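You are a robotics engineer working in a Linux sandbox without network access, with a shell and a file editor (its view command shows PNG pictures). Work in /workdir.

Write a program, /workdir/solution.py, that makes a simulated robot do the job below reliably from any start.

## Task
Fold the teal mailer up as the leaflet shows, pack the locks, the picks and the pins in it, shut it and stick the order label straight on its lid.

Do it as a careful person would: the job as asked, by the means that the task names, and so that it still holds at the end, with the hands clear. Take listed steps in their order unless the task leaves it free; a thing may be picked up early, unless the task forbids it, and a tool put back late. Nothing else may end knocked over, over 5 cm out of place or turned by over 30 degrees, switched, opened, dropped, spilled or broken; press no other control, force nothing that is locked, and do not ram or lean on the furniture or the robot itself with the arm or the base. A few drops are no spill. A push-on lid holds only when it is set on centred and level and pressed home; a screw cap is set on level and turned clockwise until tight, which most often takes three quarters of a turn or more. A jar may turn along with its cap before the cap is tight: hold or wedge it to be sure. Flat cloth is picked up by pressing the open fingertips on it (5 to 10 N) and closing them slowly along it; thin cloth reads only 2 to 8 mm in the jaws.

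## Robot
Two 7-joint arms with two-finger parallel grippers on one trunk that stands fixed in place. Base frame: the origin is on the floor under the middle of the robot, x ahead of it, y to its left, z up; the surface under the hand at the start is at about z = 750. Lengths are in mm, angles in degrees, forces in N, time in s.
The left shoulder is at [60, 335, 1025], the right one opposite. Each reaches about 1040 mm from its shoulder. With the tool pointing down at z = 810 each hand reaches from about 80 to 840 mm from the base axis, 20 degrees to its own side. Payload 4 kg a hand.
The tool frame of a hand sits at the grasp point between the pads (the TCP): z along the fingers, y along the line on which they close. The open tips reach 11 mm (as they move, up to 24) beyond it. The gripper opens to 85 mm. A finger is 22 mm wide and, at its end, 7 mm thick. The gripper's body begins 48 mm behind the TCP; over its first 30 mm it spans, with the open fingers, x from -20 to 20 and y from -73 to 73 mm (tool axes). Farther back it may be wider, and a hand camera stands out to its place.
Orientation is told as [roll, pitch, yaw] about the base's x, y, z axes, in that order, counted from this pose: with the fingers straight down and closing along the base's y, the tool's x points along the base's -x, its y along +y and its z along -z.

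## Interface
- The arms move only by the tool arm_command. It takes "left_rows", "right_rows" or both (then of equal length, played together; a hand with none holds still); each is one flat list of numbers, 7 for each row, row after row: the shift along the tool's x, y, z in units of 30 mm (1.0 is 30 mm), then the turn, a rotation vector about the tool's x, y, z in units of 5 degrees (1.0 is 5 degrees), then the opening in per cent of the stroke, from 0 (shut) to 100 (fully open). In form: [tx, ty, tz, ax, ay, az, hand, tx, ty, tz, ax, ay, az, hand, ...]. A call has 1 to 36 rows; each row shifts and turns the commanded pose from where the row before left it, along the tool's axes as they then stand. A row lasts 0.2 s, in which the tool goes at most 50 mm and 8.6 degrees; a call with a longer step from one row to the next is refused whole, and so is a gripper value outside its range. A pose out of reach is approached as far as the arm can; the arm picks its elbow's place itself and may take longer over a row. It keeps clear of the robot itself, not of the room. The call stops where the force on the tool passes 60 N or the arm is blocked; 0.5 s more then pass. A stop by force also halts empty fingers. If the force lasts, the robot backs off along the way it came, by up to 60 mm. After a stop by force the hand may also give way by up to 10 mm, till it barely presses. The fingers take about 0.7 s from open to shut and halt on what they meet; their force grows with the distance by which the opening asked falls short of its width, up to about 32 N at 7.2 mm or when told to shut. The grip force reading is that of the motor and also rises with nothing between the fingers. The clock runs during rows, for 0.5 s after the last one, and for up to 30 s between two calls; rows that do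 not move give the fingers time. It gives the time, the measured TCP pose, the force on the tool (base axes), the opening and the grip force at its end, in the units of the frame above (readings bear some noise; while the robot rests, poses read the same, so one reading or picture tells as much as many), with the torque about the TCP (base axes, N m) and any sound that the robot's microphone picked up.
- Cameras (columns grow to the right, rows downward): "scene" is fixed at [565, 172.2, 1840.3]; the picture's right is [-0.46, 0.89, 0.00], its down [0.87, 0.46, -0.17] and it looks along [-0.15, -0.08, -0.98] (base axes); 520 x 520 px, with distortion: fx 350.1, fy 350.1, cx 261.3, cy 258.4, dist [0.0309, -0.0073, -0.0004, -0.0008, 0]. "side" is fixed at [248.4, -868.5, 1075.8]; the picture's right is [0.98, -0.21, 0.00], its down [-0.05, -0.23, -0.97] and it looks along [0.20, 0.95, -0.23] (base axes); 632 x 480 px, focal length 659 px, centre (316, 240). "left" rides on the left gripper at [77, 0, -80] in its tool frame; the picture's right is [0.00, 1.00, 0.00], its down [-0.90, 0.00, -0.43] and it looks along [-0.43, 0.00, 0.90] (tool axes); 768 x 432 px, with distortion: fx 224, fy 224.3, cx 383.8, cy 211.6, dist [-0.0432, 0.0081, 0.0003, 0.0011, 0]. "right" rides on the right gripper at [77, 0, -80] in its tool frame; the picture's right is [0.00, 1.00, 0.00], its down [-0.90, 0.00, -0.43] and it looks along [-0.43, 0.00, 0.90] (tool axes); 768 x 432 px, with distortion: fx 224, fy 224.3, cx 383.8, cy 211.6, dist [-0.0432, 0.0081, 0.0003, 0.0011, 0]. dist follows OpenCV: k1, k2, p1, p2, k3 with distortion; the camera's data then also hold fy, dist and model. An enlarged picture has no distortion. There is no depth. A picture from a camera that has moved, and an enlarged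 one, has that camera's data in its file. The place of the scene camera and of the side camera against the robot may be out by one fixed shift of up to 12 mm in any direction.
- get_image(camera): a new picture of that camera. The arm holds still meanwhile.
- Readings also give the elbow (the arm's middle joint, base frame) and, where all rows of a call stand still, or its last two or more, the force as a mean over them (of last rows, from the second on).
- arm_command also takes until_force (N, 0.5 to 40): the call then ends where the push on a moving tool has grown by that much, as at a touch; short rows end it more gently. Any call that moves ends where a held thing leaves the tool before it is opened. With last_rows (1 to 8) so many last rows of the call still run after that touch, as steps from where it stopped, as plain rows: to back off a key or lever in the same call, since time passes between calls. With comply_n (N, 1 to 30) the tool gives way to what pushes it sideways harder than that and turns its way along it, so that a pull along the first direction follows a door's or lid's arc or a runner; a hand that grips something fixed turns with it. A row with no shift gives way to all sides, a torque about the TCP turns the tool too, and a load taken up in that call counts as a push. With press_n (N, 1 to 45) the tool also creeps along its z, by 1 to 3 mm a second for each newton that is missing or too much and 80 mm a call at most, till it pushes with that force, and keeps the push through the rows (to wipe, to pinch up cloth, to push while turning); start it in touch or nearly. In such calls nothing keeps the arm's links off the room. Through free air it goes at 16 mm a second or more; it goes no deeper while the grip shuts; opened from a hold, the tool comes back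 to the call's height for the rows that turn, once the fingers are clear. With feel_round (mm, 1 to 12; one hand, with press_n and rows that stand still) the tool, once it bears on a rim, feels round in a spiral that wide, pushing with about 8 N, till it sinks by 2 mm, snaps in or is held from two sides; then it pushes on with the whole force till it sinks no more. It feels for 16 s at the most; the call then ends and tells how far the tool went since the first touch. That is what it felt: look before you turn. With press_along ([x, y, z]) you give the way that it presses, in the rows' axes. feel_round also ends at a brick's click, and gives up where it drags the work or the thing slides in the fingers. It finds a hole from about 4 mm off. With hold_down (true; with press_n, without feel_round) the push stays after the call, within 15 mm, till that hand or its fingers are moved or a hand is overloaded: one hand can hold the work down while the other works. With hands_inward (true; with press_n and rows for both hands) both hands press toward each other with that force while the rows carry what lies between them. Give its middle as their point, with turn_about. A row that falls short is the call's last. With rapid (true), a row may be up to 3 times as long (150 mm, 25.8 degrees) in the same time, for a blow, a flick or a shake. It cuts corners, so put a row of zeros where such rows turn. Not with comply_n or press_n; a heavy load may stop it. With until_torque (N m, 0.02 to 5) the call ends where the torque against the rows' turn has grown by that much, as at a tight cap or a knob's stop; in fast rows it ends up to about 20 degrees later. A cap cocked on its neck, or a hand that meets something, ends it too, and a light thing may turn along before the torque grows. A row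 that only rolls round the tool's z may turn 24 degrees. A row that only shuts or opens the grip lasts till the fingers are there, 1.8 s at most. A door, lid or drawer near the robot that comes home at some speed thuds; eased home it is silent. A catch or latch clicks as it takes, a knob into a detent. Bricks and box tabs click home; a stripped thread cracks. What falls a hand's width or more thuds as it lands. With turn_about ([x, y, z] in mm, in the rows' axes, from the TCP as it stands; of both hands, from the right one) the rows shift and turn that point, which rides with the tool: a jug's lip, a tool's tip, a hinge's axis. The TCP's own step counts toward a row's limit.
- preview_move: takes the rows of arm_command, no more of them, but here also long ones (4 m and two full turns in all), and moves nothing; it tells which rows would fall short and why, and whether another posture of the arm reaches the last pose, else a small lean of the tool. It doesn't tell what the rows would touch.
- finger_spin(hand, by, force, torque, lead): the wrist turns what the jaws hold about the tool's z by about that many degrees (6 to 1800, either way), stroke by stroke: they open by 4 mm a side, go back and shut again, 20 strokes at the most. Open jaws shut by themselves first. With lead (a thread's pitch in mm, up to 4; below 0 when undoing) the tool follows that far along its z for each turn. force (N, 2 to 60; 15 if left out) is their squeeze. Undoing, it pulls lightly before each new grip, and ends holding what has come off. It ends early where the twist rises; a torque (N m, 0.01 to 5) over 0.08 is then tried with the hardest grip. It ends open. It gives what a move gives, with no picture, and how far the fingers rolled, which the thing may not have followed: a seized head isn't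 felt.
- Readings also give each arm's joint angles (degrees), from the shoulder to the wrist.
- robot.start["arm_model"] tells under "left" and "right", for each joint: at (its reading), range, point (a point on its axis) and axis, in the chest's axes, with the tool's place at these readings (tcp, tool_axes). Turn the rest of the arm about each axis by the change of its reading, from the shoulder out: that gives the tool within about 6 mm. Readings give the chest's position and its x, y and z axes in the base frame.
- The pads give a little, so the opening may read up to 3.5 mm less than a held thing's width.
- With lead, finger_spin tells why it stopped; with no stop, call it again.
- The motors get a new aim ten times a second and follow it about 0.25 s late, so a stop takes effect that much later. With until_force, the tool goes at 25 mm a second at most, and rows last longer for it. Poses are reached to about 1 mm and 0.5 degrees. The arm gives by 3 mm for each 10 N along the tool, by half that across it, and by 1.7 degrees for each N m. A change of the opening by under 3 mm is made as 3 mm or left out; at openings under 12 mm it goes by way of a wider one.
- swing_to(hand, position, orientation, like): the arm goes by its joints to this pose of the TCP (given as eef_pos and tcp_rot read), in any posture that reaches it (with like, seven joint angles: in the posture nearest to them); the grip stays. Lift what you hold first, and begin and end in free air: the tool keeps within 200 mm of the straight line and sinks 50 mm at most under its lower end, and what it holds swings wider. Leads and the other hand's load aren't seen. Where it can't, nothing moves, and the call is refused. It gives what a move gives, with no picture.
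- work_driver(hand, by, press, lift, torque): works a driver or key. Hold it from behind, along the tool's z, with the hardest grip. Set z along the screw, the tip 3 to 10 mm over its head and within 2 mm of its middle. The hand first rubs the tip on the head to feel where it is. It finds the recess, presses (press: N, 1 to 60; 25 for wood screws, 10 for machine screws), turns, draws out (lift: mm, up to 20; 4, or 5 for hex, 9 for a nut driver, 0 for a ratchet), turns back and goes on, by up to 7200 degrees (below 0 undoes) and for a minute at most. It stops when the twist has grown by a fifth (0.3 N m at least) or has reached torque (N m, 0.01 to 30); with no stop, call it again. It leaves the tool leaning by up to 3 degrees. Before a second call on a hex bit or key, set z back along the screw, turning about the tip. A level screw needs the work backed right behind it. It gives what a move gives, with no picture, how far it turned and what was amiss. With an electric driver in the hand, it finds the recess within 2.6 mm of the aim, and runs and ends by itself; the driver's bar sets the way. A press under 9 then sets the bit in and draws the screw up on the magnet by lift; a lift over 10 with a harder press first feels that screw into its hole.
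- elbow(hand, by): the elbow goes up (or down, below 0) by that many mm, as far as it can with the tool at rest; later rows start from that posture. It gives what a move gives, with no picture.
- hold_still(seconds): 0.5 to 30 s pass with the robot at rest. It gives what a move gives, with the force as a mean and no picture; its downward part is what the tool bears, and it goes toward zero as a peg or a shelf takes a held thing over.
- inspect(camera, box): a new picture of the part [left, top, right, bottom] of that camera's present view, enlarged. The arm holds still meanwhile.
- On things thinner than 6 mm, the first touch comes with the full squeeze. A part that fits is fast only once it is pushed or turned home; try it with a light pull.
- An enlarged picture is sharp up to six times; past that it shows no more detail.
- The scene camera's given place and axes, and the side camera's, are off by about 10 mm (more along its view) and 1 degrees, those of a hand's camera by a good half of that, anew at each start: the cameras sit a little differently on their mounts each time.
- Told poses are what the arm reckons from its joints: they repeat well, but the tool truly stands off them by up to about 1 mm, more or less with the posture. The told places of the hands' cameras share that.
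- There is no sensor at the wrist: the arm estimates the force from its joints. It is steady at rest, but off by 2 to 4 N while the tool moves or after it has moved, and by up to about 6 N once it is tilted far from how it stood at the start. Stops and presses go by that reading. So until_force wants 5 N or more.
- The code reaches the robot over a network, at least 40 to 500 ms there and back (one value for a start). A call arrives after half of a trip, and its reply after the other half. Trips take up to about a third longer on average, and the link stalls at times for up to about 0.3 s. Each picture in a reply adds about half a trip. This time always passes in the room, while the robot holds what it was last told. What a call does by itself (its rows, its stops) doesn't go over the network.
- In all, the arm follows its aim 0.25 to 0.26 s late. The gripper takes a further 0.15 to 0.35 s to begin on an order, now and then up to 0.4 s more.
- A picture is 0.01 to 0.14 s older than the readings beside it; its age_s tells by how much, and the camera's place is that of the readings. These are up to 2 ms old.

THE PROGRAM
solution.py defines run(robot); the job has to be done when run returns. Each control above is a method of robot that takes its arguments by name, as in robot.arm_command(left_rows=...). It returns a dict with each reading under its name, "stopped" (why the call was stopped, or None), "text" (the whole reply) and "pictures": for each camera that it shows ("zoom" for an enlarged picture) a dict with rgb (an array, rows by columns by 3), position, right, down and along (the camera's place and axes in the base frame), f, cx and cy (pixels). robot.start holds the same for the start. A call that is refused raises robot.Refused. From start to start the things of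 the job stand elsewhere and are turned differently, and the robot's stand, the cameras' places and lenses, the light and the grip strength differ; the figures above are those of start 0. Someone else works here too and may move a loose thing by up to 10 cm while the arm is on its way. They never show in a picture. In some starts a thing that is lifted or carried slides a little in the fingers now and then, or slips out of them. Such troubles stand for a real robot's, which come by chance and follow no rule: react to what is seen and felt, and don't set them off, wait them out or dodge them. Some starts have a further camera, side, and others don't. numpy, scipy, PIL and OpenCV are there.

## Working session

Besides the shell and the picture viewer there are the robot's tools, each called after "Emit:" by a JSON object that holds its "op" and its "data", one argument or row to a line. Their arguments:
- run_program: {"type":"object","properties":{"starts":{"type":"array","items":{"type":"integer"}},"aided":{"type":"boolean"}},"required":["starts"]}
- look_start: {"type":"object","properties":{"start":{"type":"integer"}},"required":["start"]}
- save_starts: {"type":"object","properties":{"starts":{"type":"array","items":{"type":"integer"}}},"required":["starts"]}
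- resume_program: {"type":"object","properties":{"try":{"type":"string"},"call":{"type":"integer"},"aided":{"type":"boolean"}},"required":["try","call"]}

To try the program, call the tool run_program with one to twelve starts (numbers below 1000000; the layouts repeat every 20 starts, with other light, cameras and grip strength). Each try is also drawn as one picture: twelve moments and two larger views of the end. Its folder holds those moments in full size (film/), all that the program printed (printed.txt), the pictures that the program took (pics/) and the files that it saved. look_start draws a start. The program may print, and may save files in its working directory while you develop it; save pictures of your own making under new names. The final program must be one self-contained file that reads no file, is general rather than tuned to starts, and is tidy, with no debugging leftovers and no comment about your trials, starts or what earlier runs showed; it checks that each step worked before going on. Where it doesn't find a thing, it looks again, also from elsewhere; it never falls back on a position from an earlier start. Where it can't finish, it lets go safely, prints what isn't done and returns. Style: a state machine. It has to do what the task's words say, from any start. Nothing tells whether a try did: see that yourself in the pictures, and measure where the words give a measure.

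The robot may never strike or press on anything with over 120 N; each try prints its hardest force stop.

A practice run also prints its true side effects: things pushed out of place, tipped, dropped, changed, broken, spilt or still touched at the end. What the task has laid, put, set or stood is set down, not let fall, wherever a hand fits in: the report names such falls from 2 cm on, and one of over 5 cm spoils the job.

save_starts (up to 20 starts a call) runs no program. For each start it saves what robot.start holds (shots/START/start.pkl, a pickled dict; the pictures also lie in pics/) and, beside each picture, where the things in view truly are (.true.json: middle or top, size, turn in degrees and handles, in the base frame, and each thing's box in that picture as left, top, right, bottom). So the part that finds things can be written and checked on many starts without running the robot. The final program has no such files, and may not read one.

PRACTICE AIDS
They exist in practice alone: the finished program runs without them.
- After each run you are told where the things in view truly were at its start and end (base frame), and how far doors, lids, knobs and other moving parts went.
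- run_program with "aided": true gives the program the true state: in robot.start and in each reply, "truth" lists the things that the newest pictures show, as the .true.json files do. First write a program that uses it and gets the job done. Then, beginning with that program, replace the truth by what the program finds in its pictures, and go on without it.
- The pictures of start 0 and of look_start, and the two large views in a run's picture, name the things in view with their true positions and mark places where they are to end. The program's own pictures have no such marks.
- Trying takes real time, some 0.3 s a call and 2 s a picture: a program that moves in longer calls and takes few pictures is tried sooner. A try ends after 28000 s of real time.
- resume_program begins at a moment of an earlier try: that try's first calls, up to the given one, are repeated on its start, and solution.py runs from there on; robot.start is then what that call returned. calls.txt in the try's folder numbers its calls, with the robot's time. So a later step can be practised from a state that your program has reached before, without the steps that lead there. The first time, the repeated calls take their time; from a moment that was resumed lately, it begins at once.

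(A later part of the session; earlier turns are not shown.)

```bash
cd /workdir; wc -l src/*.py; cat src/a_base.py src/b_arms.py
```

```text
  106 src/a_base.py
  233 src/b_arms.py
  330 src/c_sight.py
  175 src/d_job.py
  293 src/e_fold.py
   92 src/f_pack.py
  115 src/g_shut.py
   72 src/h_label.py
   79 src/z_run.py
 1495 total
"""Fold the teal mailer, pack it, shut it and label it with a two-armed robot.

The job is a state machine (class Job). Things are found by fitting their outlines to
the hand cameras' pictures (class Sight); the arms are driven by fingertip goals (class Arms).

Most goals are given in the mailer's own frame: the origin lies on the bench under the
middle of its floor, u runs to the right, v toward the lid and w up. Lengths are in mm,
angles in degrees, forces in N. `side` is +1 for the right and -1 for the left.
"""
import math
import re
from collections import Counter, namedtuple
from functools import partial

import cv2
import numpy as np
from scipy.optimize import least_squares
from scipy.spatial.transform import Rotation

U, V, W = np.eye(3)
BENCH_Z = 750.0
LEFT, RIGHT = -1, 1
HAND = {LEFT: "left", RIGHT: "right"}


class Setback(Exception):
    """A step did not go as it should; `redo` names an earlier state to go back to."""

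    def __init__(self, what, redo=None):
        super().__init__(what)
        self.redo = redo


# ---------------------------------------------------------------- geometry

def sin(degrees):
    return math.sin(math.radians(degrees))


def cos(degrees):
    return math.cos(math.radians(degrees))


def bearing(vector):
    return math.degrees(math.atan2(vector[1], vector[0]))


def wrap(degrees, period=360.0):
    return (degrees + period / 2) % period - period / 2


def vec(*parts):
    return np.array(parts, float)


def unit(vector):
    return np.asarray(vector, float) / np.linalg.norm(vector)


def spin(rotvec):
    return cv2.Rodrigues(np.array(rotvec, float))[0]


def turn(axis, degrees):
    return spin(unit(axis) * math.radians(degrees))


def rotvec(matrix):
    return Rotation.from_matrix(matrix).as_rotvec()


def ramp(at, *keys):
    """Piecewise linear function through the (argument, value) keys."""
    return float(np.interp(at, *zip(*keys)))


def leaning(to_u, to_v, camera):
    """Tool axes of a hand that leans by so many degrees toward +u and +v, its camera toward `camera`."""
    lean = math.hypot(to_u, to_v)
    z = -W * cos(lean) - (unit([to_u, to_v, 0]) * sin(lean) if lean else 0)
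    x = unit(camera - z * (z @ camera))
    return np.column_stack([x, np.cross(z, x), z])


class Frame:
    """An upright frame on the bench; yaw is the bearing of its u axis."""

    def __init__(self, x, y, z, yaw):
        self.origin, self.yaw, self.axes = vec(x, y, z), yaw, turn(W, yaw)

    def to_base(self, points):
        return self.origin + np.asarray(points, float) @ self.axes.T

    def to_local(self, points):
        return (np.asarray(points, float) - self.origin) @ self.axes

    def moved(self, shift, by=0.0):
        return Frame(*self.to_base(shift), self.yaw + by)

    def aim_to_base(self, aim):
        return Aim(self.to_base(aim.tip), self.axes @ aim.axes, aim.gap, self.axes @ aim.push)

    def aim_to_local(self, aim):
        return Aim(self.to_local(aim.tip), self.axes.T @ aim.axes, aim.gap, self.axes.T @ aim.push)


# ---------------------------------------------------------------- arms

# A goal for the middle of the fingertips: place, tool axes, gap of the jaws, force to exert.
Aim = namedtuple("Aim", "tip axes gap push", defaults=(0.0, np.zeros(3)))
# A commanded pose of the TCP in the base frame.
Pose = namedtuple("Pose", "tcp axes gap")

BASE = Frame(0, 0, 0, 0)
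STROKE = 85.0
FINGERS_DOWN = np.diag([-1.0, 1.0, -1.0])
SHOULDER = {LEFT: vec(60, 335, 1025), RIGHT: vec(60, -335, 1025)}
UPPER_ARM, FOREARM, WRIST_TO_TCP = 421.0, 314.0, 310.0
WRIST_SPAN = (255.0, 725.0)
MAX_ROWS, MAX_SHIFT, MAX_TURN = 36, 45.0, 8.0


def finger_reach(gap):
    """How far the fingertips stand beyond the TCP; they advance on an arc as they shut."""
    return math.sqrt(57.5 ** 2 - (gap / 2 - 5.5) ** 2) - 33.0


def half_breadth(axes, direction):
    """How far the shut fingertips reach from their middle in that direction."""
    return 11 * abs(direction @ axes[:, 0]) + 7 * abs(direction @ axes[:, 1])


def aims_with(axes, gap=0.0):
    """A function that makes an aim from u, v, w and, if given, the three parts of a force."""
    return lambda u, v, w, *force: Aim(vec(u, v, w), axes, gap, vec(*force or (0, 0, 0)))


def regapped(aim, gap):
    """The aim that leaves the hand where it is and only changes the gap."""
    return aim._replace(tip=aim.tip + aim.axes[:, 2] * (finger_reach(gap) - finger_reach(aim.gap)), gap=gap)


def shifted(aim, shift):
    return aim._replace(tip=aim.tip + shift)


def drawn_back(aim, by):
    return shifted(aim, -by * aim.axes[:, 2])


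def pushing(aim, force):
    return aim._replace(push=np.asarray(force, float))


def raised(pose, z):
    """The pose, lifted if need be until the fingertips are at z."""
    return pose._replace(tcp=pose.tcp + W * max(0, z - pose.tcp[2] - pose.axes[2, 2] * finger_reach(pose.gap)))


def highest_elbow(shoulder, wrist):
    span, out = np.clip(np.linalg.norm(wrist - shoulder), 150, 730), unit(wrist - shoulder)
    foot = (UPPER_ARM ** 2 - FOREARM ** 2 + span ** 2) / (2 * span)
    return shoulder + out * foot + unit(W - out * out[2]) * math.sqrt(max(UPPER_ARM ** 2 - foot ** 2, 1))


class Arms:
    """Turns fingertip goals into rows for arm_command and keeps track of the commanded poses."""

    def __init__(self, robot):
        self.robot, self.reply = robot, robot.start
        self.loads = {}  # for a hand that carries something, the aim at which it took it
        self.poses = {side: self.measured(side) for side in HAND}

    def reading(self, side, name):
        return self.reply[f"{HAND[side]}_{name}"]

    def measured(self, side):
        axes = Rotation.from_euler("xyz", self.reading(side, "tcp_rot"), degrees=True).as_matrix() @ FINGERS_DOWN
        return Pose(vec(*self.reading(side, "eef_pos")), axes, min(max(self.reading(side, "opening"), 0.0), STROKE))

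    def now(self, side):
        """The aim at which the hand really stands, whatever it pushes on."""
        pose = self.measured(side)
        return Aim(pose.tcp + pose.axes[:, 2] * finger_reach(pose.gap), pose.axes, pose.gap)

    def lag(self, side):
        """How far the hand stands from its commanded pose."""
        return np.linalg.norm(self.measured(side).tcp - self.poses[side].tcp)

    @staticmethod
    def pose(side, aim):
        """The pose to command: the aim, plus what the arm will give under the aim's push."""
        along = aim.axes[:, 2]
        tcp = aim.tip - along * finger_reach(aim.gap)
        shoulder, wrist = SHOULDER[side], tcp - WRIST_TO_TCP * along
        elbow = highest_elbow(shoulder, wrist)
        across = unit(np.cross(elbow - shoulder, wrist - elbow))
        joints = ((shoulder, W, 1030), (shoulder, across, 1030), (shoulder, unit(elbow - shoulder), 1030),
                  (elbow, across, 1030), (wrist, unit(wrist - elbow), 700),
                  (wrist, unit(np.cross(wrist - elbow, along) + 1e-6 * across), 700))
        give, twist = 0.15 * (aim.push + along * (along @ aim.push)), np.zeros(3)
        for place, axis, stiffness in joints:
            bend = axis * (axis @ np.cross(aim.tip - place, aim.push)) / (1000 * stiffness)
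            give, twist = give + np.cross(bend, tcp - place), twist + bend
        return Pose(tcp + give, spin(twist) @ aim.axes, aim.gap)

    @staticmethod
    def within_reach(side, pose):
        """Leans the hand about its fingertips where the wrist would come too near the shoulder, or too far from it."""
        reach, axes = finger_reach(pose.gap), pose.axes
        tip = pose.tcp + reach * axes[:, 2]
        for _ in range(12):
            span = np.linalg.norm(tip - (WRIST_TO_TCP + reach) * axes[:, 2] - SHOULDER[side])
            excess = span - np.clip(span, *WRIST_SPAN)
            if abs(excess) < 0.5:
                break
            axes = turn(V, -np.clip(excess / 6, -2, 2)) @ axes
        return Pose(tip - reach * axes[:, 2], axes, pose.gap)

    @staticmethod
    def lean_and_bearing(side, pose):
        """Splits the axes into a lean and the camera's bearing, counted so that the wrist does not wind up."""
        along = pose.axes[:, 2]
        axis = np.cross(-W, along)
        angle = math.atan2(np.linalg.norm(axis), -along[2])
        lean = unit(axis) * angle if angle > 1e-6 else np.zeros(3)
        outward = bearing(pose.tcp - SHOULDER[side])
        return lean, outward + wrap(bearing(spin(-lean) @ pose.axes[:, 0]) - outward)

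    def flight(self, side, end, z):
        """Poses that raise the fingertips to z, cross over to the end and only then sink to it."""
        first, last = raised(self.poses[side], z), raised(end, z)
        (lean0, bearing0), (lean1, bearing1) = self.lean_and_bearing(side, first), self.lean_and_bearing(side, last)
        angle = math.degrees(np.linalg.norm(lean1 - lean0)) + abs(bearing1 - bearing0)
        count = max(3, math.ceil(np.linalg.norm(last.tcp - first.tcp) / MAX_SHIFT), math.ceil(angle / MAX_TURN))
        crossing = [Pose(first.tcp + (last.tcp - first.tcp) * t, spin(lean0 + (lean1 - lean0) * t)
                         @ turn(W, bearing0 + (bearing1 - bearing0) * t + 180) @ FINGERS_DOWN, end.gap)
                    for t in np.arange(1, count + 1) / count]
        return [first, *crossing, end]

    @staticmethod
    def row_count(start, end, step):
        angle = math.degrees(np.linalg.norm(rotvec(start.axes.T @ end.axes)))
        return max(1, math.ceil(np.linalg.norm(end.tcp - start.tcp) / step - 1e-6), math.ceil(angle / MAX_TURN - 1e-6))

    @staticmethod
    def line(start, end, count):
        by = rotvec(start.axes.T @ end.axes)
        return [Pose(start.tcp + (end.tcp - start.tcp) * t, start.axes @ spin(by * t), end.gap)
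                for t in np.arange(1, count + 1) / count]

    @staticmethod
    def rows(start, path):
        rows = []
        for pose in path:
            rows += [*(start.axes.T @ (pose.tcp - start.tcp) / 30), *(np.degrees(rotvec(start.axes.T @ pose.axes)) / 5),
                     min(max(100 * pose.gap / STROKE, 0), 100)]
            start = pose
        return [round(float(number), 7) for number in rows]

    def play(self, routes, step=MAX_SHIFT):
        """Takes each hand along straight lines through its poses, in step with the other."""
        paths, now = {side: [] for side in routes}, self.poses
        for index in range(max(map(len, routes.values()))):
            goals = {side: self.within_reach(side, route[min(index, len(route) - 1)]) for side, route in routes.items()}
            count = max(self.row_count(now[side], goal, step) for side, goal in goals.items())
            for side, goal in goals.items():
                paths[side] += self.line(now[side], goal, count)
            now = goals
        for first in range(0, max(map(len, paths.values())), MAX_ROWS):
            self.command({side: path[first:first + MAX_ROWS] for side, path in paths.items()})

    def command(self, paths):
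        """One call of arm_command; raises Setback if it is cut short, unless only a flap slid out of the jaws."""
        self.reply = self.robot.arm_command(**{HAND[side] + "_rows": self.rows(self.poses[side], path)
                                               for side, path in paths.items()})
        trouble = self.reply["stopped"] or ("out of reach" in self.reply["text"] and "a pose is out of reach")
        if not trouble:
            self.poses.update({side: path[-1] for side, path in paths.items()})
            return
        paths = {side: paths.get(side, [pose]) for side, pose in self.poses.items()}
        self.poses = {side: self.measured(side)._replace(gap=pose.gap) for side, pose in self.poses.items()}
        slid_out = re.search(r"row (\d+).*left the tool", trouble)
        if self.loads or not slid_out:
            raise Setback(trouble)
        self.play({side: path[min(int(slid_out[1]), len(path) - 1):] for side, path in paths.items()})

    def move(self, frame, routes, step=MAX_SHIFT):
        """Takes each hand through its aims, by at most `step` in a row."""
        self.play({side: [self.pose(side, frame.aim_to_base(aim)) for aim in route] for side, route in routes.items()}, step)

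    def fly(self, frame, aims, height):
        """Takes each hand through free air, with its fingertips at least so high over the bench, to its aim."""
        ends = {side: self.pose(side, frame.aim_to_base(aim)) for side, aim in aims.items()}
        for side in aims:
            self.unflip(side)
        self.raise_elbows(aims)
        self.play({side: self.flight(side, end, BENCH_Z + height) for side, end in ends.items()})
        self.raise_elbows(aims)
        for side, end in ends.items():
            if self.lag(side) > 3:
                self.poses[side] = self.measured(side)
                self.play({side: [end]})

    def raise_elbows(self, sides):
        """Left to themselves the elbows drift sideways, toward the other arm or the room's wall."""
        for side in sides:
            pose = self.poses[side]
            highest = highest_elbow(SHOULDER[side], pose.tcp - WRIST_TO_TCP * pose.axes[:, 2])
            sag = highest[2] - self.reading(side, "elbow")[2]
            if sag > 20:
                self.reply = self.robot.elbow(hand=HAND[side], by=float(sag))

    def unflip(self, side):
        """A shoulder or wrist that is bent backward and turned half round would meet its limits: swings it round."""
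        for bend in (1, 5):
            if self.reading(side, "joint angles")[bend] < 0:
                self.play({side: [raised(self.poses[side], BENCH_Z + 230)]})
            joints = vec(*self.reading(side, "joint angles"))
            if joints[bend] < 0 and abs(joints[bend - 1]) > 80:
                joints[bend - 1:bend + 2] = wrap(joints[bend - 1] + 180), -joints[bend], wrap(joints[bend + 1] + 180)
                self.reply = self.robot.swing_to(hand=HAND[side], position=list(self.reading(side, "eef_pos")),
                                                 orientation=list(self.reading(side, "tcp_rot")), like=joints.tolist())
                self.poses[side] = self.measured(side)._replace(gap=self.poses[side].gap)

    def unwind(self, height):
        """Lifts both hands and rolls the last joints to the middle of their range."""
        routes = {}
        for side, start in self.poses.items():
            model = self.robot.start["arm_model"][HAND[side]]
            roll = -np.sign(np.dot(model["axis"][6], model["tool_axes"][2])) * self.reading(side, "joint angles")[6]
            top = start.tcp + W * max(0, BENCH_Z + height - start.tcp[2])
            routes[side] = [Pose(top, start.axes @ turn(W, roll * share), STROKE) for share in (0, 0.5, 1)]
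        self.play(routes)

    def wait(self, seconds):
        self.reply = self.robot.hold_still(seconds=seconds)
```

```bash
cd /workdir; cat src/c_sight.py
```

```text
# ---------------------------------------------------------------- shapes

CARD = 2.7
HALF = CARD / 2
# A flat convex piece: its outline and, for a flap, its parent, a point of its crease and the way it points.
Panel = namedtuple("Panel", "outline parent crease outward", defaults=(None, None, None))


def mirrored(half):
    return half + [(-u, v) for u, v in reversed(half)]


def mailer_panels():
    """The die-cut blank as it lies flat."""
    panels = {
        "floor": Panel(mirrored([(88, -51.5), (88, 51.5)])),
        "front": Panel(mirrored([(85, -51.5), (85, -106.5)]), "floor", (0, -51.5), -V),
        "back": Panel(mirrored([(85, 51.5), (85, 107)]), "floor", (0, 51.5), V),
        "lid": Panel(mirrored([(77.5, 107), (77.5, 207)]), "back", (0, 107), V),
        "tuck": Panel(mirrored([(73, 207), (73, 234), (69, 246), (60, 254), (50, 256)]), "lid", (0, 207), V),
    }
    for side, name in HAND.items():
        def flap(outline, parent, crease):
            return Panel([(side * u, v) for u, v in outline], parent, (side * crease, 0), side * U)
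        ear = [(85, 54.7), (85, 105), (108, 103.7), (133, 89), (133, 54.7)]
        wing = [(77.5, 108.8), (93, 113.7), (110, 130.7), (123.5, 151.5), (123.5, 184.5), (77.5, 200.5)]
        panels[name + " front ear"] = flap([(u, -v) for u, v in ear], "front", 85)
        panels[name + " back ear"] = flap(ear, "back", 85)
        panels[name + " wing"] = flap(wing, "lid", 77.5)
        panels[name + " outer"] = flap([(88, -53.5), (88, 53.5), (143.4, 53.5), (143.4, -53.5)], "floor", 88)
        panels[name + " top"] = flap([(143.4, -49.3), (143.4, 49.3), (150, 49.3), (150, -49.3)], name + " outer", 143.4)
        panels[name + " inner"] = flap([(150, -49.2), (150, 49.2), (204, 46), (204, -46)], name + " top", 150)
    return panels


def block_panels(length, width, height):
    """The top of a block and its four sides, hung from the top's edges."""
    a, b = length / 2, width / 2
    panels = {"top": Panel(mirrored([(a, -b), (a, b)]))}
    for sign in (-1, 1):
        panels[f"end{sign}"] = Panel([(sign * u, v) for u, v in ((a, -b), (a, b), (a + height, b), (a + height, -b))],
                                     "top", (sign * a, 0), sign * U)
        panels[f"side{sign}"] = Panel(mirrored([(a, sign * b), (a, sign * (b + height))]), "top", (0, sign * b), sign * V)
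    return panels


class Thing:
    """Hinged panels of one colour. The state holds x, y, z, yaw, pitch and the angle of each flap."""

    def __init__(self, name, colour, panels, thickness=0.0, spacing=8.0, folded=0.0):
        self.name, self.colour, self.panels, self.thickness = name, colour, panels, thickness
        self.state = dict(x=0.0, y=0.0, z=BENCH_Z, yaw=0.0, pitch=0.0, **{key: folded for key in list(panels)[1:]})
        self.corners = {key: np.pad(np.array(panel.outline, float), ((0, 0), (0, 1))) for key, panel in panels.items()}
        self.rims = {key: self.rim(corners, spacing) for key, corners in self.corners.items()}

    @staticmethod
    def rim(corners, spacing):
        """Points along an outline, clear of its corners, with the direction of the edge and its outward normal."""
        samples = []
        for a, b in zip(corners, np.roll(corners, -1, 0)):
            length, along = np.linalg.norm(b - a), unit(b - a)
            normal = np.cross(along, W)
            normal *= np.sign(normal @ (a - corners.mean(0)))
            count = max(1, round((length - 8) / spacing))
            samples += [(a + along * (4 + (length - 8) * (i + 0.5) / count), along, normal) for i in range(count)]
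        return np.array(samples).transpose(1, 0, 2)

    @property
    def frame(self):
        return Frame(*(self.state[key] for key in ("x", "y", "z", "yaw")))

    @frame.setter
    def frame(self, frame):
        self.state.update(zip(("x", "y", "z", "yaw"), (*frame.origin, frame.yaw)))

    def placements(self, state):
        """Rotation and offset that take each panel from the flat drawing to the base frame."""
        placed = {}
        for key, panel in self.panels.items():
            if panel.parent is None:
                placed[key] = (turn(W, state["yaw"]) @ turn(V, state["pitch"]),
                               vec(state["x"], state["y"], state["z"] + self.thickness / 2))
            else:
                axes, offset = placed[panel.parent]
                fold, crease = turn(np.cross(panel.outward, W), state[key]), vec(*panel.crease, 0)
                placed[key] = axes @ fold, offset + axes @ (crease - fold @ crease)
        return placed

    def silhouette(self, view):
        """The rim points that the view shows against the background.

        Returns for each its panel, its place on that panel and the outward normal in the picture."""
        faces, found = [], []
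        for key, (axes, offset) in self.placements(self.state).items():
            middle = offset + axes @ self.corners[key].mean(0)
            face = W * math.copysign(self.thickness / 2, axes[:, 2] @ (view.position - middle))
            faces.append(view.ideal(offset + (self.corners[key] + face) @ axes.T))
            points, along, normals = self.rims[key]
            placed = offset + (points + face) @ axes.T
            outward = view.normals(view.ideal, placed, along @ axes.T, normals @ axes.T)
            found.append((np.full(len(points), key), points + face, view.ideal(placed) + 1.5 * outward,
                          view.normals(view.project, placed, along @ axes.T, normals @ axes.T), view.shows(placed)))
        keys, points, beyond, normals, keep = map(np.concatenate, zip(*found))
        for face in faces:
            edges, offsets = np.roll(face, -1, 0) - face, beyond[:, None] - face
            sides = edges[:, 0] * offsets[..., 1] - edges[:, 1] * offsets[..., 0]
            keep &= ~((sides > 0).all(1) | (sides < 0).all(1))
        return keys[keep], points[keep], normals[keep]

    def cover(self, view):
        """Which pixels of the view's half-size picture the thing covers."""
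        mask = np.zeros(view.evidence(self.colour).shape, np.uint8)
        for key, (axes, offset) in self.placements(self.state).items():
            corners = (view.ideal(offset + self.corners[key] @ axes.T) + view.centre) / 2
            cv2.fillConvexPoly(mask, np.round(np.clip(corners, -4000, 4000) * 8).astype(np.int32), 1, shift=3)
        return mask > 0

    def place(self, state, keys, points):
        placed = np.empty_like(points)
        for key, (axes, offset) in self.placements(state).items():
            mine = keys == key
            placed[mine] = offset + points[mine] @ axes.T
        return placed


# ---------------------------------------------------------------- sight

def balanced(rgb):
    """The picture without its colour cast, judged by the pixels that are nearly grey."""
    rgb = np.asarray(rgb, np.float32)
    pixels = rgb[::3, ::3].reshape(-1, 3)
    grey = pixels[(pixels.min(1) > 30) & (pixels.max(1) < np.minimum(1.5 * pixels.min(1), 250))]
    return rgb / np.median(grey / grey[:, 1:2], 0) if len(grey) > 100 else rgb


def colour_map(rgb, colour):
    """How strongly each pixel has the colour, whatever its brightness."""
    r, g, b = rgb.transpose(2, 0, 1)
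    if colour == "bright":
        return np.log(rgb.mean(2) + 12) / 2.2
    excess = {"teal": lambda: np.minimum(g, b) - r - abs(g - b) / 2,
              "not teal": lambda: r + abs(g - b) / 2 - np.minimum(g, b),
              "red": lambda: r - np.maximum(g, b) - abs(g - b) / 2,
              "blue": lambda: 1.3 * (b - np.maximum(r, g)),
              "yellow": lambda: np.minimum(r, g) - b - abs(r - g) / 2}[colour]()
    return excess / (rgb.max(2) + 25)


class View:
    """One picture, with its camera's place and the error of that camera's mount (shift, then turn)."""

    def __init__(self, picture, mount):
        self.rgb, self.mount, self.maps = balanced(picture["rgb"]), mount, {}
        self.position = vec(*picture["position"])
        self.axes = np.array([picture[key] for key in ("right", "down", "along")], float)
        self.focal = vec(picture["f"], picture.get("fy", picture["f"]))
        self.centre = vec(picture["cx"], picture["cy"]) - 0.5
        self.lens = picture.get("dist", [0.0] * 5)

    def ideal(self, points):
        """Pixel offsets from the centre as a lens without distortion would give them."""
        seen = ((points - self.position) @ self.axes.T - self.mount[:3]) @ spin(np.radians(self.mount[3:]))
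        return self.focal * seen[..., :2] / np.maximum(seen[..., 2:], 1.0)

    def project(self, points):
        return self.distorted(self.ideal(points))

    def distorted(self, offsets):
        x, y = np.moveaxis(np.clip(offsets / self.focal, -3, 3), -1, 0)
        k1, k2, p1, p2, k3 = self.lens
        r2 = x * x + y * y
        radial = 1 + r2 * (k1 + r2 * (k2 + r2 * k3))
        return self.centre + self.focal * np.stack([x * radial + 2 * p1 * x * y + p2 * (r2 + 2 * x * x),
                                                    y * radial + 2 * p2 * x * y + p1 * (r2 + 2 * y * y)], -1)

    def shows(self, points):
        pixels = self.project(points)
        inside = (pixels > 4).all(-1) & (pixels < vec(*self.rgb.shape[1::-1]) - 5).all(-1)
        return inside & (np.abs(self.ideal(points) / self.focal) < 2.2).all(-1)

    @staticmethod
    def normals(projection, points, along, outward):
        at = projection(points)
        normals = (projection(points + along) - at)[:, ::-1] * (1, -1)
        normals *= np.where(((projection(points + outward) - at) * normals).sum(1) < 0, -1, 1)[:, None]
        return normals / (np.linalg.norm(normals, axis=1, keepdims=True) + 1e-9)

    def sample(self, colour, pixels):
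        if colour not in self.maps:
            self.maps[colour] = cv2.GaussianBlur(colour_map(self.rgb, colour), (0, 0), 0.7)
        flat = pixels.reshape(-1, 2).astype(np.float32)
        grid = np.pad(flat, ((0, -len(flat) % 1024), (0, 0))).reshape(-1, 1024, 2)
        values = cv2.remap(self.maps[colour], grid, None, cv2.INTER_LINEAR, borderMode=cv2.BORDER_REPLICATE)
        return values.ravel()[:len(flat)].reshape(pixels.shape[:-1])

    def evidence(self, colour):
        """A half-size picture without distortion: +1 on the colour, -1 off it, 0 where it is too dark to tell."""
        if (colour, "evidence") not in self.maps:
            height, width = self.rgb.shape[:2]
            flat = np.stack(np.meshgrid(np.arange(0, width, 2), np.arange(0, height, 2)), -1) - self.centre
            pixels = self.distorted(flat)
            lit = self.sample("bright", pixels) > math.log(40) / 2.2
            self.maps[colour, "evidence"] = np.where(self.sample(colour, pixels) > 0.16, 1.0, -1.0 * lit)
        return self.maps[colour, "evidence"]

    def edges(self, colour, pixels, normals, reach):
        """Where the colour ends along each normal within so many pixels, and whether it does."""
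        steps = np.arange(-reach - 2, reach + 2.1, 0.5)
        profile = self.sample(colour, pixels[:, None] + steps[:, None] * normals[:, None])
        fall = profile[:, :-6] - profile[:, 6:]
        best = fall[:, 1:-1].argmax(1) + 1
        before, peak, after = (fall[np.arange(len(fall)), best + k] for k in (-1, 0, 1))
        offset = steps[best + 3] + 0.25 * (before - after) / np.minimum(before - 2 * peak + after, -1e-6)
        return pixels + offset[:, None] * normals, (peak > 0.16) & (peak >= before) & (peak >= after)


Match = namedtuple("Match", "view keys points normals targets")


class Sight:
    """Finds things by fitting their silhouettes to the edges in pictures."""

    def __init__(self, robot):
        self.robot = robot
        self.mounts = {camera: np.zeros(6) for camera in ("left", "right", "scene")}

    def view(self, camera, reply=None):
        reply = reply or self.robot.get_image(camera=camera)
        return View(reply["pictures"][camera], self.mounts[camera])

    @staticmethod
    def matches(thing, views, reach):
        """Pairs silhouette points with nearby edges; also tells how many points there were."""
        found, total = [], 0
        for view in views:
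            keys, points, normals = thing.silhouette(view)
            if len(keys):
                targets, good = view.edges(thing.colour, view.project(thing.place(thing.state, keys, points)), normals, reach)
                found.append(Match(view, keys[good], points[good], normals[good], targets[good]))
                total += len(keys)
        return found, total

    @staticmethod
    def misses(thing, state, matches):
        return np.concatenate([((m.view.project(thing.place(state, m.keys, m.points)) - m.targets) * m.normals).sum(1)
                               for m in matches] + [np.zeros(0)])

    def fit(self, thing, views, doubts, reaches=(6, 3, 2), cameras=()):
        """Adjusts the parts of the state named in doubts, and the mounts of the cameras, to the views.

        Returns the share of the silhouette that then lies on an edge."""
        names = list(doubts)
        start = np.concatenate([[thing.state[name] for name in names], [0.0], np.zeros(6 * len(cameras))])
        spread = np.concatenate([[doubts[name] for name in names], [0.4], np.tile([6, 6, 6, 0.7, 0.7, 0.7], len(cameras))])
        values = start.copy()
        for index, camera in enumerate(cameras):
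            values[len(names) + 1 + 6 * index:][:6] = self.mounts[camera]

        def adopt(trial):
            thing.state.update(zip(names, map(float, trial)))
            for number, name in enumerate(cameras):
                self.mounts[name][:] = trial[len(names) + 1 + 6 * number:][:6]

        for reach in reaches:
            matches, _ = self.matches(thing, views, reach)

            def residuals(trial):
                adopt(trial)
                miss = self.misses(thing, thing.state, matches) + trial[len(names)]
                softened = np.sign(miss) * np.sqrt(np.log1p((miss / (0.3 * reach)) ** 2)) * 0.3 * reach
                return np.concatenate([softened, (trial - start) / spread])

            values = least_squares(residuals, values, x_scale=spread, max_nfev=12).x
            adopt(values)
        matches, total = self.matches(thing, views, 2)
        return np.sum(np.abs(self.misses(thing, thing.state, matches) + values[len(names)]) < 1.2) / max(total, 1)

    @staticmethod
    def scan(thing, views, name, values, expected):
        """Sets one angle to the value at which the thing best covers its colour; in doubt, near the expected one."""
        def merit(value):
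            thing.state[name] = value
            return sum(view.evidence(thing.colour)[thing.cover(view)].sum() for view in views) - 0.5 * abs(value - expected)
        thing.state[name] = float(max(values, key=merit))

    @staticmethod
    def search(thing, views, radius, turns, step, pivot=(0, 0, 0)):
        """Moves the thing to the shift and turn about the pivot at which most of its outline has an edge."""
        pivot = thing.frame.to_base(pivot)
        span = np.arange(-radius, radius + 0.1, step)
        shifts = np.stack(np.meshgrid(span, span, [0.0]), -1).reshape(-1, 3)
        scores = np.zeros((len(turns), len(shifts)))
        for view in views:
            keys, points, normals = thing.silhouette(view)
            if not len(keys):
                continue
            pick = slice(None, None, len(keys) // 70 + 1)
            placed = thing.place(thing.state, keys[pick], points[pick])
            # The shift along the bench that moves each point outward in the picture.
            outward = np.stack([((view.project(placed + axis) - view.project(placed)) * normals[pick]).sum(1)
                                for axis in (U, V, np.zeros(3))], 1)
            outward *= step / (np.linalg.norm(outward, axis=1, keepdims=True) + 1e-9)
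            for index, by in enumerate(turns):
                inner, outer = (view.sample(thing.colour, view.project(
                    pivot + (placed + way * outward - pivot) @ turn(W, by).T + shifts[:, None])) for way in (-1, 1))
                scores[index] += np.clip(inner - outer, -0.35, 0.35).mean(1)
        index, place = np.unravel_index(scores.argmax(), scores.shape)
        frame = thing.frame
        thing.frame = Frame(*(pivot + turn(W, turns[index]) @ (frame.origin - pivot) + shifts[place]), frame.yaw + turns[index])

    @staticmethod
    def patches(views, colour, z):
        """A 4 mm grid of points on a level plane over the bench, and which of them a view shows in the colour."""
        grid = np.stack(np.meshgrid(np.arange(120, 900, 4), np.arange(-750, 900, 4), [z]), -1)[:, :, 0]
        seen = np.any([view.shows(grid) & (view.sample(colour, view.project(grid)) > 0.3) for view in views], 0)
        return grid, seen.astype(np.float32)

    def densest(self, views, colour, z):
        """The point of the bench around which the views show most of the colour."""
        grid, seen = self.patches(views, colour, z)
        return grid.reshape(-1, 3)[cv2.GaussianBlur(seen, (0, 0), 20).argmax()]

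    def blobs(self, view, colour, z):
        """The middles of lone patches of the colour that have about the size of the goods, the likeliest first."""
        grid, seen = self.patches([view], colour, z)
        merit = cv2.GaussianBlur(seen, (0, 0), 3) - 1.5 * cv2.GaussianBlur(seen, (0, 0), 10)
        peaks = (merit > 0.12) & (merit == cv2.dilate(merit, np.ones((11, 11), np.uint8)))
        return grid[peaks][np.argsort(-merit[peaks])][:4]
```

```bash
cd /workdir; cat src/d_job.py src/f_pack.py src/z_run.py
```

```text
# ---------------------------------------------------------------- the job

AHEAD = -90.0  # yaw of a frame whose v axis points away from the robot
BLANK_MIDDLE = vec(0, 74, 0)
WALL_V, WALL_U, WALL_HEIGHT = 51.5, 85.3, 55.5
LABEL_TO_BLANK = vec(-322, 62, 0)  # from the label on its feeder to where the blank's middle has room all round
FEEDER_HEIGHT, BOARD_HEIGHT = 75.0, 9.0
# Colour, size and place (u) in the box of each of the goods.
GOODS = {"locks": ("blue", (58, 36, 16), -47), "picks": ("red", (56, 38, 16), 39), "pins": ("yellow", (60, 32, 16), -5)}
EASY_X = 440.0  # how far ahead of the robot both arms reach all round the mailer

# A hand's hold on a part of the mailer, its way out (both in the base frame), and the angles that flaps then spring to.
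Hold = namedtuple("Hold", "part aim way_out springs")


def under(edge):
    """Where the fingertips go to carry a raised edge on their side."""
    return vec(edge[0], edge[1], max(edge[2] - 14, 4))


def resting(axes):
    """The height of the fingertips' middle when they rest on flat card."""
    return CARD + half_breadth(axes, W)


class Worker:
    """What all steps share: the arms, the eyes and what is known of the mailer."""

    def __init__(self, robot):
        self.robot, self.arms, self.sight = robot, Arms(robot), Sight(robot)
        self.box = Thing("mailer", "teal", mailer_panels(), CARD)
        self.label = Thing("label", "bright", {"face": Panel(mirrored([(45, -33), (45, 33)]))}, spacing=4)
        self.goods = {name: Thing(name, colour, block_panels(*size), spacing=4, folded=-90.0)
                      for name, (colour, size, _) in GOODS.items()}
        self.holds, self.loads = {}, self.arms.loads
        self.locked = set()  # flaps that can no longer move
        self.attempt, self.place = 0, None

    def move(self, routes, step=MAX_SHIFT):
        self.arms.move(self.box.frame, routes, step)

    def fly(self, aims, height=110):
        self.arms.fly(self.box.frame, aims, height)

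    def tip(self, side):
        return self.box.frame.to_local(self.arms.now(side).tip)

    def angle(self, flap):
        return self.box.state[flap]

    def keep(self, side, part, aim, way_out, **springs):
        frame = self.box.frame
        self.holds[side] = Hold(part, frame.aim_to_base(aim), [frame.aim_to_base(step) for step in way_out], springs)

    def holding(self, side, part):
        return side in self.holds and self.holds[side].part == part

    def held(self, side):
        return self.box.frame.aim_to_local(self.holds[side].aim)

    def let_go(self, side):
        if side in self.holds:
            hold = self.holds.pop(side)
            self.box.state.update(hold.springs)
            self.arms.move(BASE, {side: hold.way_out}, 20)

    def check_grip(self, side, what, low=1.0, high=7.0):
        if not low < self.arms.reading(side, "opening") < high:
            raise Setback(f"the fingers do not hold the {what}")

    def sound(self, side, aim):
        """Lowers the fingertips to a little under the bench's level and returns the height that they get to."""
        self.move({side: [shifted(aim, -6 * W)]}, 4)
        return self.tip(side)[2]

    def look(self, ahead=-40, lean=35):
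        """Pictures from the free hands, which go up beside the mailer for that."""
        stances = {side: Aim(vec(165 * side, ahead, 150), leaning(lean * side, 0, -side * U), STROKE)
                   for side in HAND if side not in self.holds and side not in self.loads}
        self.arms.fly(Frame(*self.box.frame.origin, AHEAD), stances, 150)
        return [self.sight.view(HAND[side]) for side in stances]

    def observe(self, expected=None, **stance):
        """Finds the mailer anew, and the angles of the flaps that should now stand about as expected."""
        box, expected = self.box, expected or {}
        box.state.update(expected)
        bent = {flap: 4 for flap in list(box.panels)[1:] if abs(box.state[flap]) > 3 and flap not in self.locked}
        doubts = {"x": 5, "y": 5, "yaw": 3, **bent, **dict.fromkeys(expected, 8)}
        before, views = dict(box.state), self.look(**stance)
        for radius, swing in ((0, 0), (30, 20), (130, 48)):
            box.state.update(before)
            if radius:
                self.sight.search(box, views, radius, np.arange(-swing, swing + 1, 4), 3 + radius / 40)
            for flap, angle in [*expected.items()] * 2:
                self.sight.scan(box, views, flap, np.arange(min(angle - 30, 0), max(angle + 50, 100), 5), angle)
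            if self.sight.fit(box, views, doubts, (8, 4, 2)) > (0.3 if self.holds else 0.45):
                return
        box.state.update(before)
        raise Setback("the mailer is not in sight")

    def check(self, flap, low, high=180):
        if not low <= self.angle(flap) <= high:
            raise Setback(f"the {flap} flap stands at {self.angle(flap):.0f} degrees")


class Finder(Worker):
    """Finding the blank and the label, and putting the blank where it can be worked on."""

    def find_blank(self):
        """Fits the flat blank to views from several sides, which also shows how the cameras sit on the hands."""
        pictures = self.robot.start if self.attempt == 0 else self.robot.get_image(camera="scene")
        views = [self.sight.view(camera, pictures) for camera in self.sight.mounts if camera in pictures["pictures"]]
        middle = Frame(*self.sight.densest(views, "teal", BENCH_Z), AHEAD)
        self.arms.unwind(320)
        views = []
        for u, v, w, lean, camera in ((150, 0, 240 + 30 * self.attempt, 0, V), (130, -30, 140, 0, U), (150, -30, 120, 35, -U)):
            self.arms.fly(middle, {side: Aim(vec(u * side, v, w), leaning(lean * side, 0, camera * (side, 1, 1)), STROKE)
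                                   for side in HAND}, w)
            views += [self.sight.view(hand) for hand in HAND.values()]
        self.box.frame = Frame(*self.sight.densest(views[:2], "teal", BENCH_Z), AHEAD).moved(-45 * V)
        turns = np.arange(-48, 49, 4) if self.attempt == 0 else np.arange(-180, 180, 4)
        self.sight.search(self.box, views[:2], 70, turns, 7, 45 * V)
        if self.sight.fit(self.box, views, {"x": 20, "y": 20, "yaw": 10}, (12, 6, 3, 2), HAND.values()) < 0.55:
            raise Setback("the blank is not in sight")

    def find_label(self):
        """Looks for the label on its feeder, to the right of the blank."""
        middle = Frame(*self.box.frame.to_base(BLANK_MIDDLE), AHEAD)
        self.label.frame = middle.moved(FEEDER_HEIGHT * W - LABEL_TO_BLANK + 30 * U)
        self.locate_label(90 + 50 * self.attempt)
        self.place = Frame(*self.label.frame.origin[:2], BENCH_Z, self.label.frame.yaw).moved(LABEL_TO_BLANK - BLANK_MIDDLE)

    def locate_label(self, radius):
        frame, views = self.label.frame, []
        for u, lean in ((-20, 10), (110, 45)):
            self.arms.fly(frame, {RIGHT: Aim(vec(u + 50, 10, 30 + radius / 2), leaning(lean, 0, -U), STROKE)}, 150)
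            views.append(self.sight.view("right"))
        self.sight.search(self.label, views, radius, np.arange(-9, 10, 3), 3)
        if self.sight.fit(self.label, views, {"x": 5, "y": 5, "z": 0.5, "yaw": 4}) < 0.42:  # half of it is white on white
            self.label.frame = frame
            raise Setback("the label is not in sight")

    def drag_to(self, goal):
        """Drags the blank to the goal with two fingers pressed on it."""
        upright = leaning(0, 0, V)
        finger = aims_with(upright)
        for _ in range(5):
            self.observe()
            start = self.box.frame
            shift = start.to_local(goal.to_base(BLANK_MIDDLE)) - BLANK_MIDDLE
            twist = wrap(goal.yaw - start.yaw)
            if np.linalg.norm(shift) < 6 and abs(twist) < 2:
                return
            self.fly({side: finger(110 * side, 30, 20) for side in HAND}, 60)
            pressed = {side: finger(110 * side, 30, resting(upright), 0, 0, -10) for side in HAND}
            self.move({side: [pressed[side]] for side in HAND}, 6)
            frames = [start.moved(BLANK_MIDDLE + shift * t, twist * t).moved(-BLANK_MIDDLE) for t in np.linspace(0, 1, 7)]
            self.arms.move(BASE, {side: [frame.aim_to_base(pressed[side]) for frame in frames] for side in HAND}, 8)
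            self.box.frame = frames[-1]
            self.move({side: [finger(110 * side, 30, 30)] for side in HAND}, 15)
        raise Setback("the blank does not follow the fingers")

    def square_up(self):
        """Brings the blank to its working place, where a fingertip before it has either bench or free air under it."""
        nearer = np.clip(self.place.origin[0] - EASY_X, 0, 55)
        self.drag_to(self.place.moved(-nearer * V))
        if nearer < 40:
            finger = aims_with(leaning(0, 1, -V))
            self.fly({RIGHT: finger(22, -124, 20)})
            beyond_edge = self.sound(RIGHT, finger(22, -124, 0)) < -3.8
            self.move({RIGHT: [finger(22, -124, 20)]})
            if beyond_edge:
                self.drag_to(self.box.frame.moved(-20 * V))


class Packer(Folder):
    """Putting the goods into the box."""

    def pinpoint(self, thing, views, radius):
        """Fits one of the goods, starting within that radius of where it is thought to be; its height takes two views."""
        self.sight.search(thing, views, radius, np.arange(-90, 90, 10), 3)
        return self.sight.fit(thing, views, {"x": 4, "y": 4, "z": 6 if len(views) > 1 else 1, "yaw": 8}, (5, 3, 2)) > 0.55

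    def spot(self, thing):
        """Looks for one of the goods to the left of the mailer, then over the rest of the bench."""
        home = Frame(*self.place.origin, AHEAD)
        for u, v, w in ((-390, 30, 230), (-200, 0, 260), (-450, 130, 280), (-330, -60, 280)):
            self.arms.fly(home, {LEFT: Aim(vec(u, v, w), leaning(0, 0, V), STROKE)}, 160)
            view = self.sight.view("left")
            for place in self.sight.blobs(view, thing.colour, BENCH_Z + BOARD_HEIGHT + 12):
                thing.frame = Frame(*place + 4 * W, 0)
                if self.pinpoint(thing, [view], 9):
                    return
        raise Setback(f"the {thing.name} are not in sight")

    def take(self, thing, span, across=0):
        """Grips one of the goods by its sides or, turned across, by its ends, after a last look from just above it."""
        for _ in range(3):
            before = thing.frame
            outward = bearing(before.origin - SHOULDER[LEFT]) - 45
            frame = Frame(*before.origin, outward + wrap(before.yaw + across - outward, 180))
            views = []
            for v, height in ((50, 110), (-30, 70)):
                self.arms.fly(frame, {LEFT: Aim(vec(0, v, 55), leaning(0, 0, U), STROKE)}, height)
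                views.append(self.sight.view("left"))
            if not self.pinpoint(thing, views, 12):
                self.spot(thing)
            elif np.linalg.norm(thing.frame.origin - before.origin) < 15:
                break
        else:
            raise Setback(f"the {thing.name} do not stay in place")
        frame = Frame(*thing.frame.origin, frame.yaw + wrap(thing.frame.yaw + across - frame.yaw, 180))
        around, play = Aim(-9 * W, leaning(0, 0, U), span), 9 if self.attempt == 1 else 18
        self.arms.move(frame, {LEFT: [shifted(regapped(around, span + play), up * W) for up in (45, 20, 0)]}, 14)
        if self.arms.lag(LEFT) > 3.5:
            raise Setback(f"the fingers find no room beside the {thing.name}")
        self.arms.move(frame, {LEFT: [regapped(around, span - 2.5)]})
        self.check_grip(LEFT, thing.name, span - 2.2, span + 4)
        self.loads[LEFT] = frame.aim_to_base(regapped(around, span - 2.5))

    def put_down(self, side, aim):
        """Sets a carried thing down at an aim in the base frame."""
        self.arms.fly(BASE, {side: shifted(aim, 15 * W)}, 100)
        self.arms.move(BASE, {side: [aim]}, 8)
        del self.loads[side]
        self.arms.move(BASE, {side: [regapped(aim, aim.gap + 20), drawn_back(regapped(aim, aim.gap + 20), 70)]}, 20)

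    def set_apart(self, thing, length, height):
        """Takes one of the goods by its ends and sets it on the free bench beside the mailer."""
        self.take(thing, length, 90)
        aside = regapped(Aim(self.box.frame.to_base((-185, 0, height - 9)), leaning(0, 0, U), length), length - 2.5)
        self.put_down(LEFT, aside)
        self.spot(thing)

    def pack(self, name):
        """Carries one of the goods over the wall and sets it down on the box's floor."""
        thing, (_, (length, width, height), u) = self.goods[name], GOODS[name]
        self.spot(thing)
        if not self.is_packed(thing):
            if self.attempt == 2:
                self.set_apart(thing, length, height)
            self.take(thing, width)
            # Beside a wall the hand leans toward the middle; between two others the fingertips stay above them.
            lean = -18 * np.sign(u) if abs(u) > 20 else 0
            low = CARD + 1 + (7 * cos(lean) + width / 2 * abs(sin(lean)) if lean else 10)
            down = regapped(Aim(vec(u, 3, low), leaning(lean, 0, -V), width), width - 2.5)
            self.fly({LEFT: Aim(vec(-160, 0, 50), leaning(0, 0, -V), down.gap)}, 50)
            self.move({LEFT: [Aim(vec(-160, 0, 85), leaning(0, 0, -V), down.gap), down._replace(tip=vec(u, 3, 90))]})
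            if not self.carries():
                raise Setback(f"the {name} slipped out of the fingers")
            self.move({LEFT: [shifted(down, 25 * W), shifted(down, 10 * W), down]}, 15)
            del self.loads[LEFT]
            free = regapped(down, width + 5)
            self.move({LEFT: [free, drawn_back(free, 25), shifted(drawn_back(free, 25), 60 * W)]}, 25)
            self.fly({LEFT: Aim(vec(u / 2, 25, 125), leaning(0, 0, -V), STROKE)})
            thing.frame = self.box.frame.moved(vec(u, 3, CARD + height), 90)
            if not (self.pinpoint(thing, [self.sight.view("left")], 15) and self.is_packed(thing)):
                raise Setback(f"the {name} are not seen in the box")

    def carries(self):
        return LEFT in self.loads and self.arms.reading(LEFT, "opening") > self.loads[LEFT].gap + 0.3

    def is_packed(self, thing):
        u, v, w = self.box.frame.to_local(thing.frame.origin)
        return abs(u) < 70 and abs(v) < 35 and w < 45


class Job(Labeller):
    """The state machine: each state does one step and checks it; a setback repeats it or an earlier one."""

    ATTEMPTS = 4

    def __init__(self, robot):
        super().__init__(robot)
        self.states = {
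            "find the blank": self.find_blank,
            "find the label": self.find_label,
            "square the blank up": self.square_up,
            "fold the front wall": self.fold_front,
            "crease the lid": self.crease_lid,
            "fold the back wall": self.fold_back,
            **{f"fold the {HAND[side]} {wall} ear": partial(self.fold_ear, side, wall)
               for side in (RIGHT, LEFT) for wall in ("back", "front")},
            "raise the left side": partial(self.raise_side, LEFT),
            "raise the right side": partial(self.raise_side, RIGHT),
            "roll the right side": partial(self.roll_side, RIGHT),
            "roll the left side": partial(self.roll_side, LEFT),
            "make room": self.make_room,
            **{f"pack the {name}": partial(self.pack, name) for name in GOODS},
            "crease the tuck": self.crease_tuck,
            "crease the wings": self.crease_wings,
            "shut the lid": self.shut_lid,
            "fetch the label": self.fetch_label,
            "lay the label": self.lay_label,
            "press the label down": self.press_label,
        }
        self.state = next(iter(self.states))

    def free_hands(self, for_good=False):
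        """Takes both hands off the mailer without dragging it along; only the label stays in the hand for another go."""
        self.arms.wait(1)
        if not self.carries():
            self.loads.pop(LEFT, None)
        for side in sorted(HAND, key=lambda side: side in self.holds):
            try:
                if side in self.holds:
                    self.let_go(side)
                elif side not in self.loads:
                    now = self.arms.now(side)
                    grips = now.gap > self.arms.poses[side].gap + 1
                    loose = regapped(now, min(now.gap + 25, STROKE)) if grips else now
                    self.arms.move(BASE, {side: [loose, drawn_back(loose, 70 * (now.tip[2] < BENCH_Z + 140))]}, 20)
                elif side == LEFT or for_good:
                    self.put_down(side, self.loads[side])
            except (Setback, self.robot.Refused) as trouble:
                print(f"While freeing the {HAND[side]} hand: {trouble}")

    def recover(self):
        self.free_hands()
        if self.place is not None:
            self.observe({flap: self.angle(flap) for flap in ("front", "back", "lid", "left outer", "right outer")
                          if flap not in self.locked})

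    def run(self):
        order, setbacks, troubled = [*self.states, None], Counter(), False
        while self.state and setbacks[self.state] < self.ATTEMPTS:
            self.attempt = setbacks[self.state]
            try:
                if troubled:
                    self.recover()
                self.states[self.state]()
                self.state, troubled = order[order.index(self.state) + 1], False
            except (Setback, self.robot.Refused) as trouble:
                print(f"Setback in '{self.state}': {trouble}")
                redo = getattr(trouble, "redo", None) or self.state
                setbacks.update({self.state, redo})
                self.state, troubled = redo, True
        if self.state:
            self.free_hands(for_good=True)
            print("Not done:", ", ".join(order[order.index(self.state):-1]))
        else:
            print("The mailer is folded, packed, shut and labelled.")


def run(robot):
    Job(robot).run()
```

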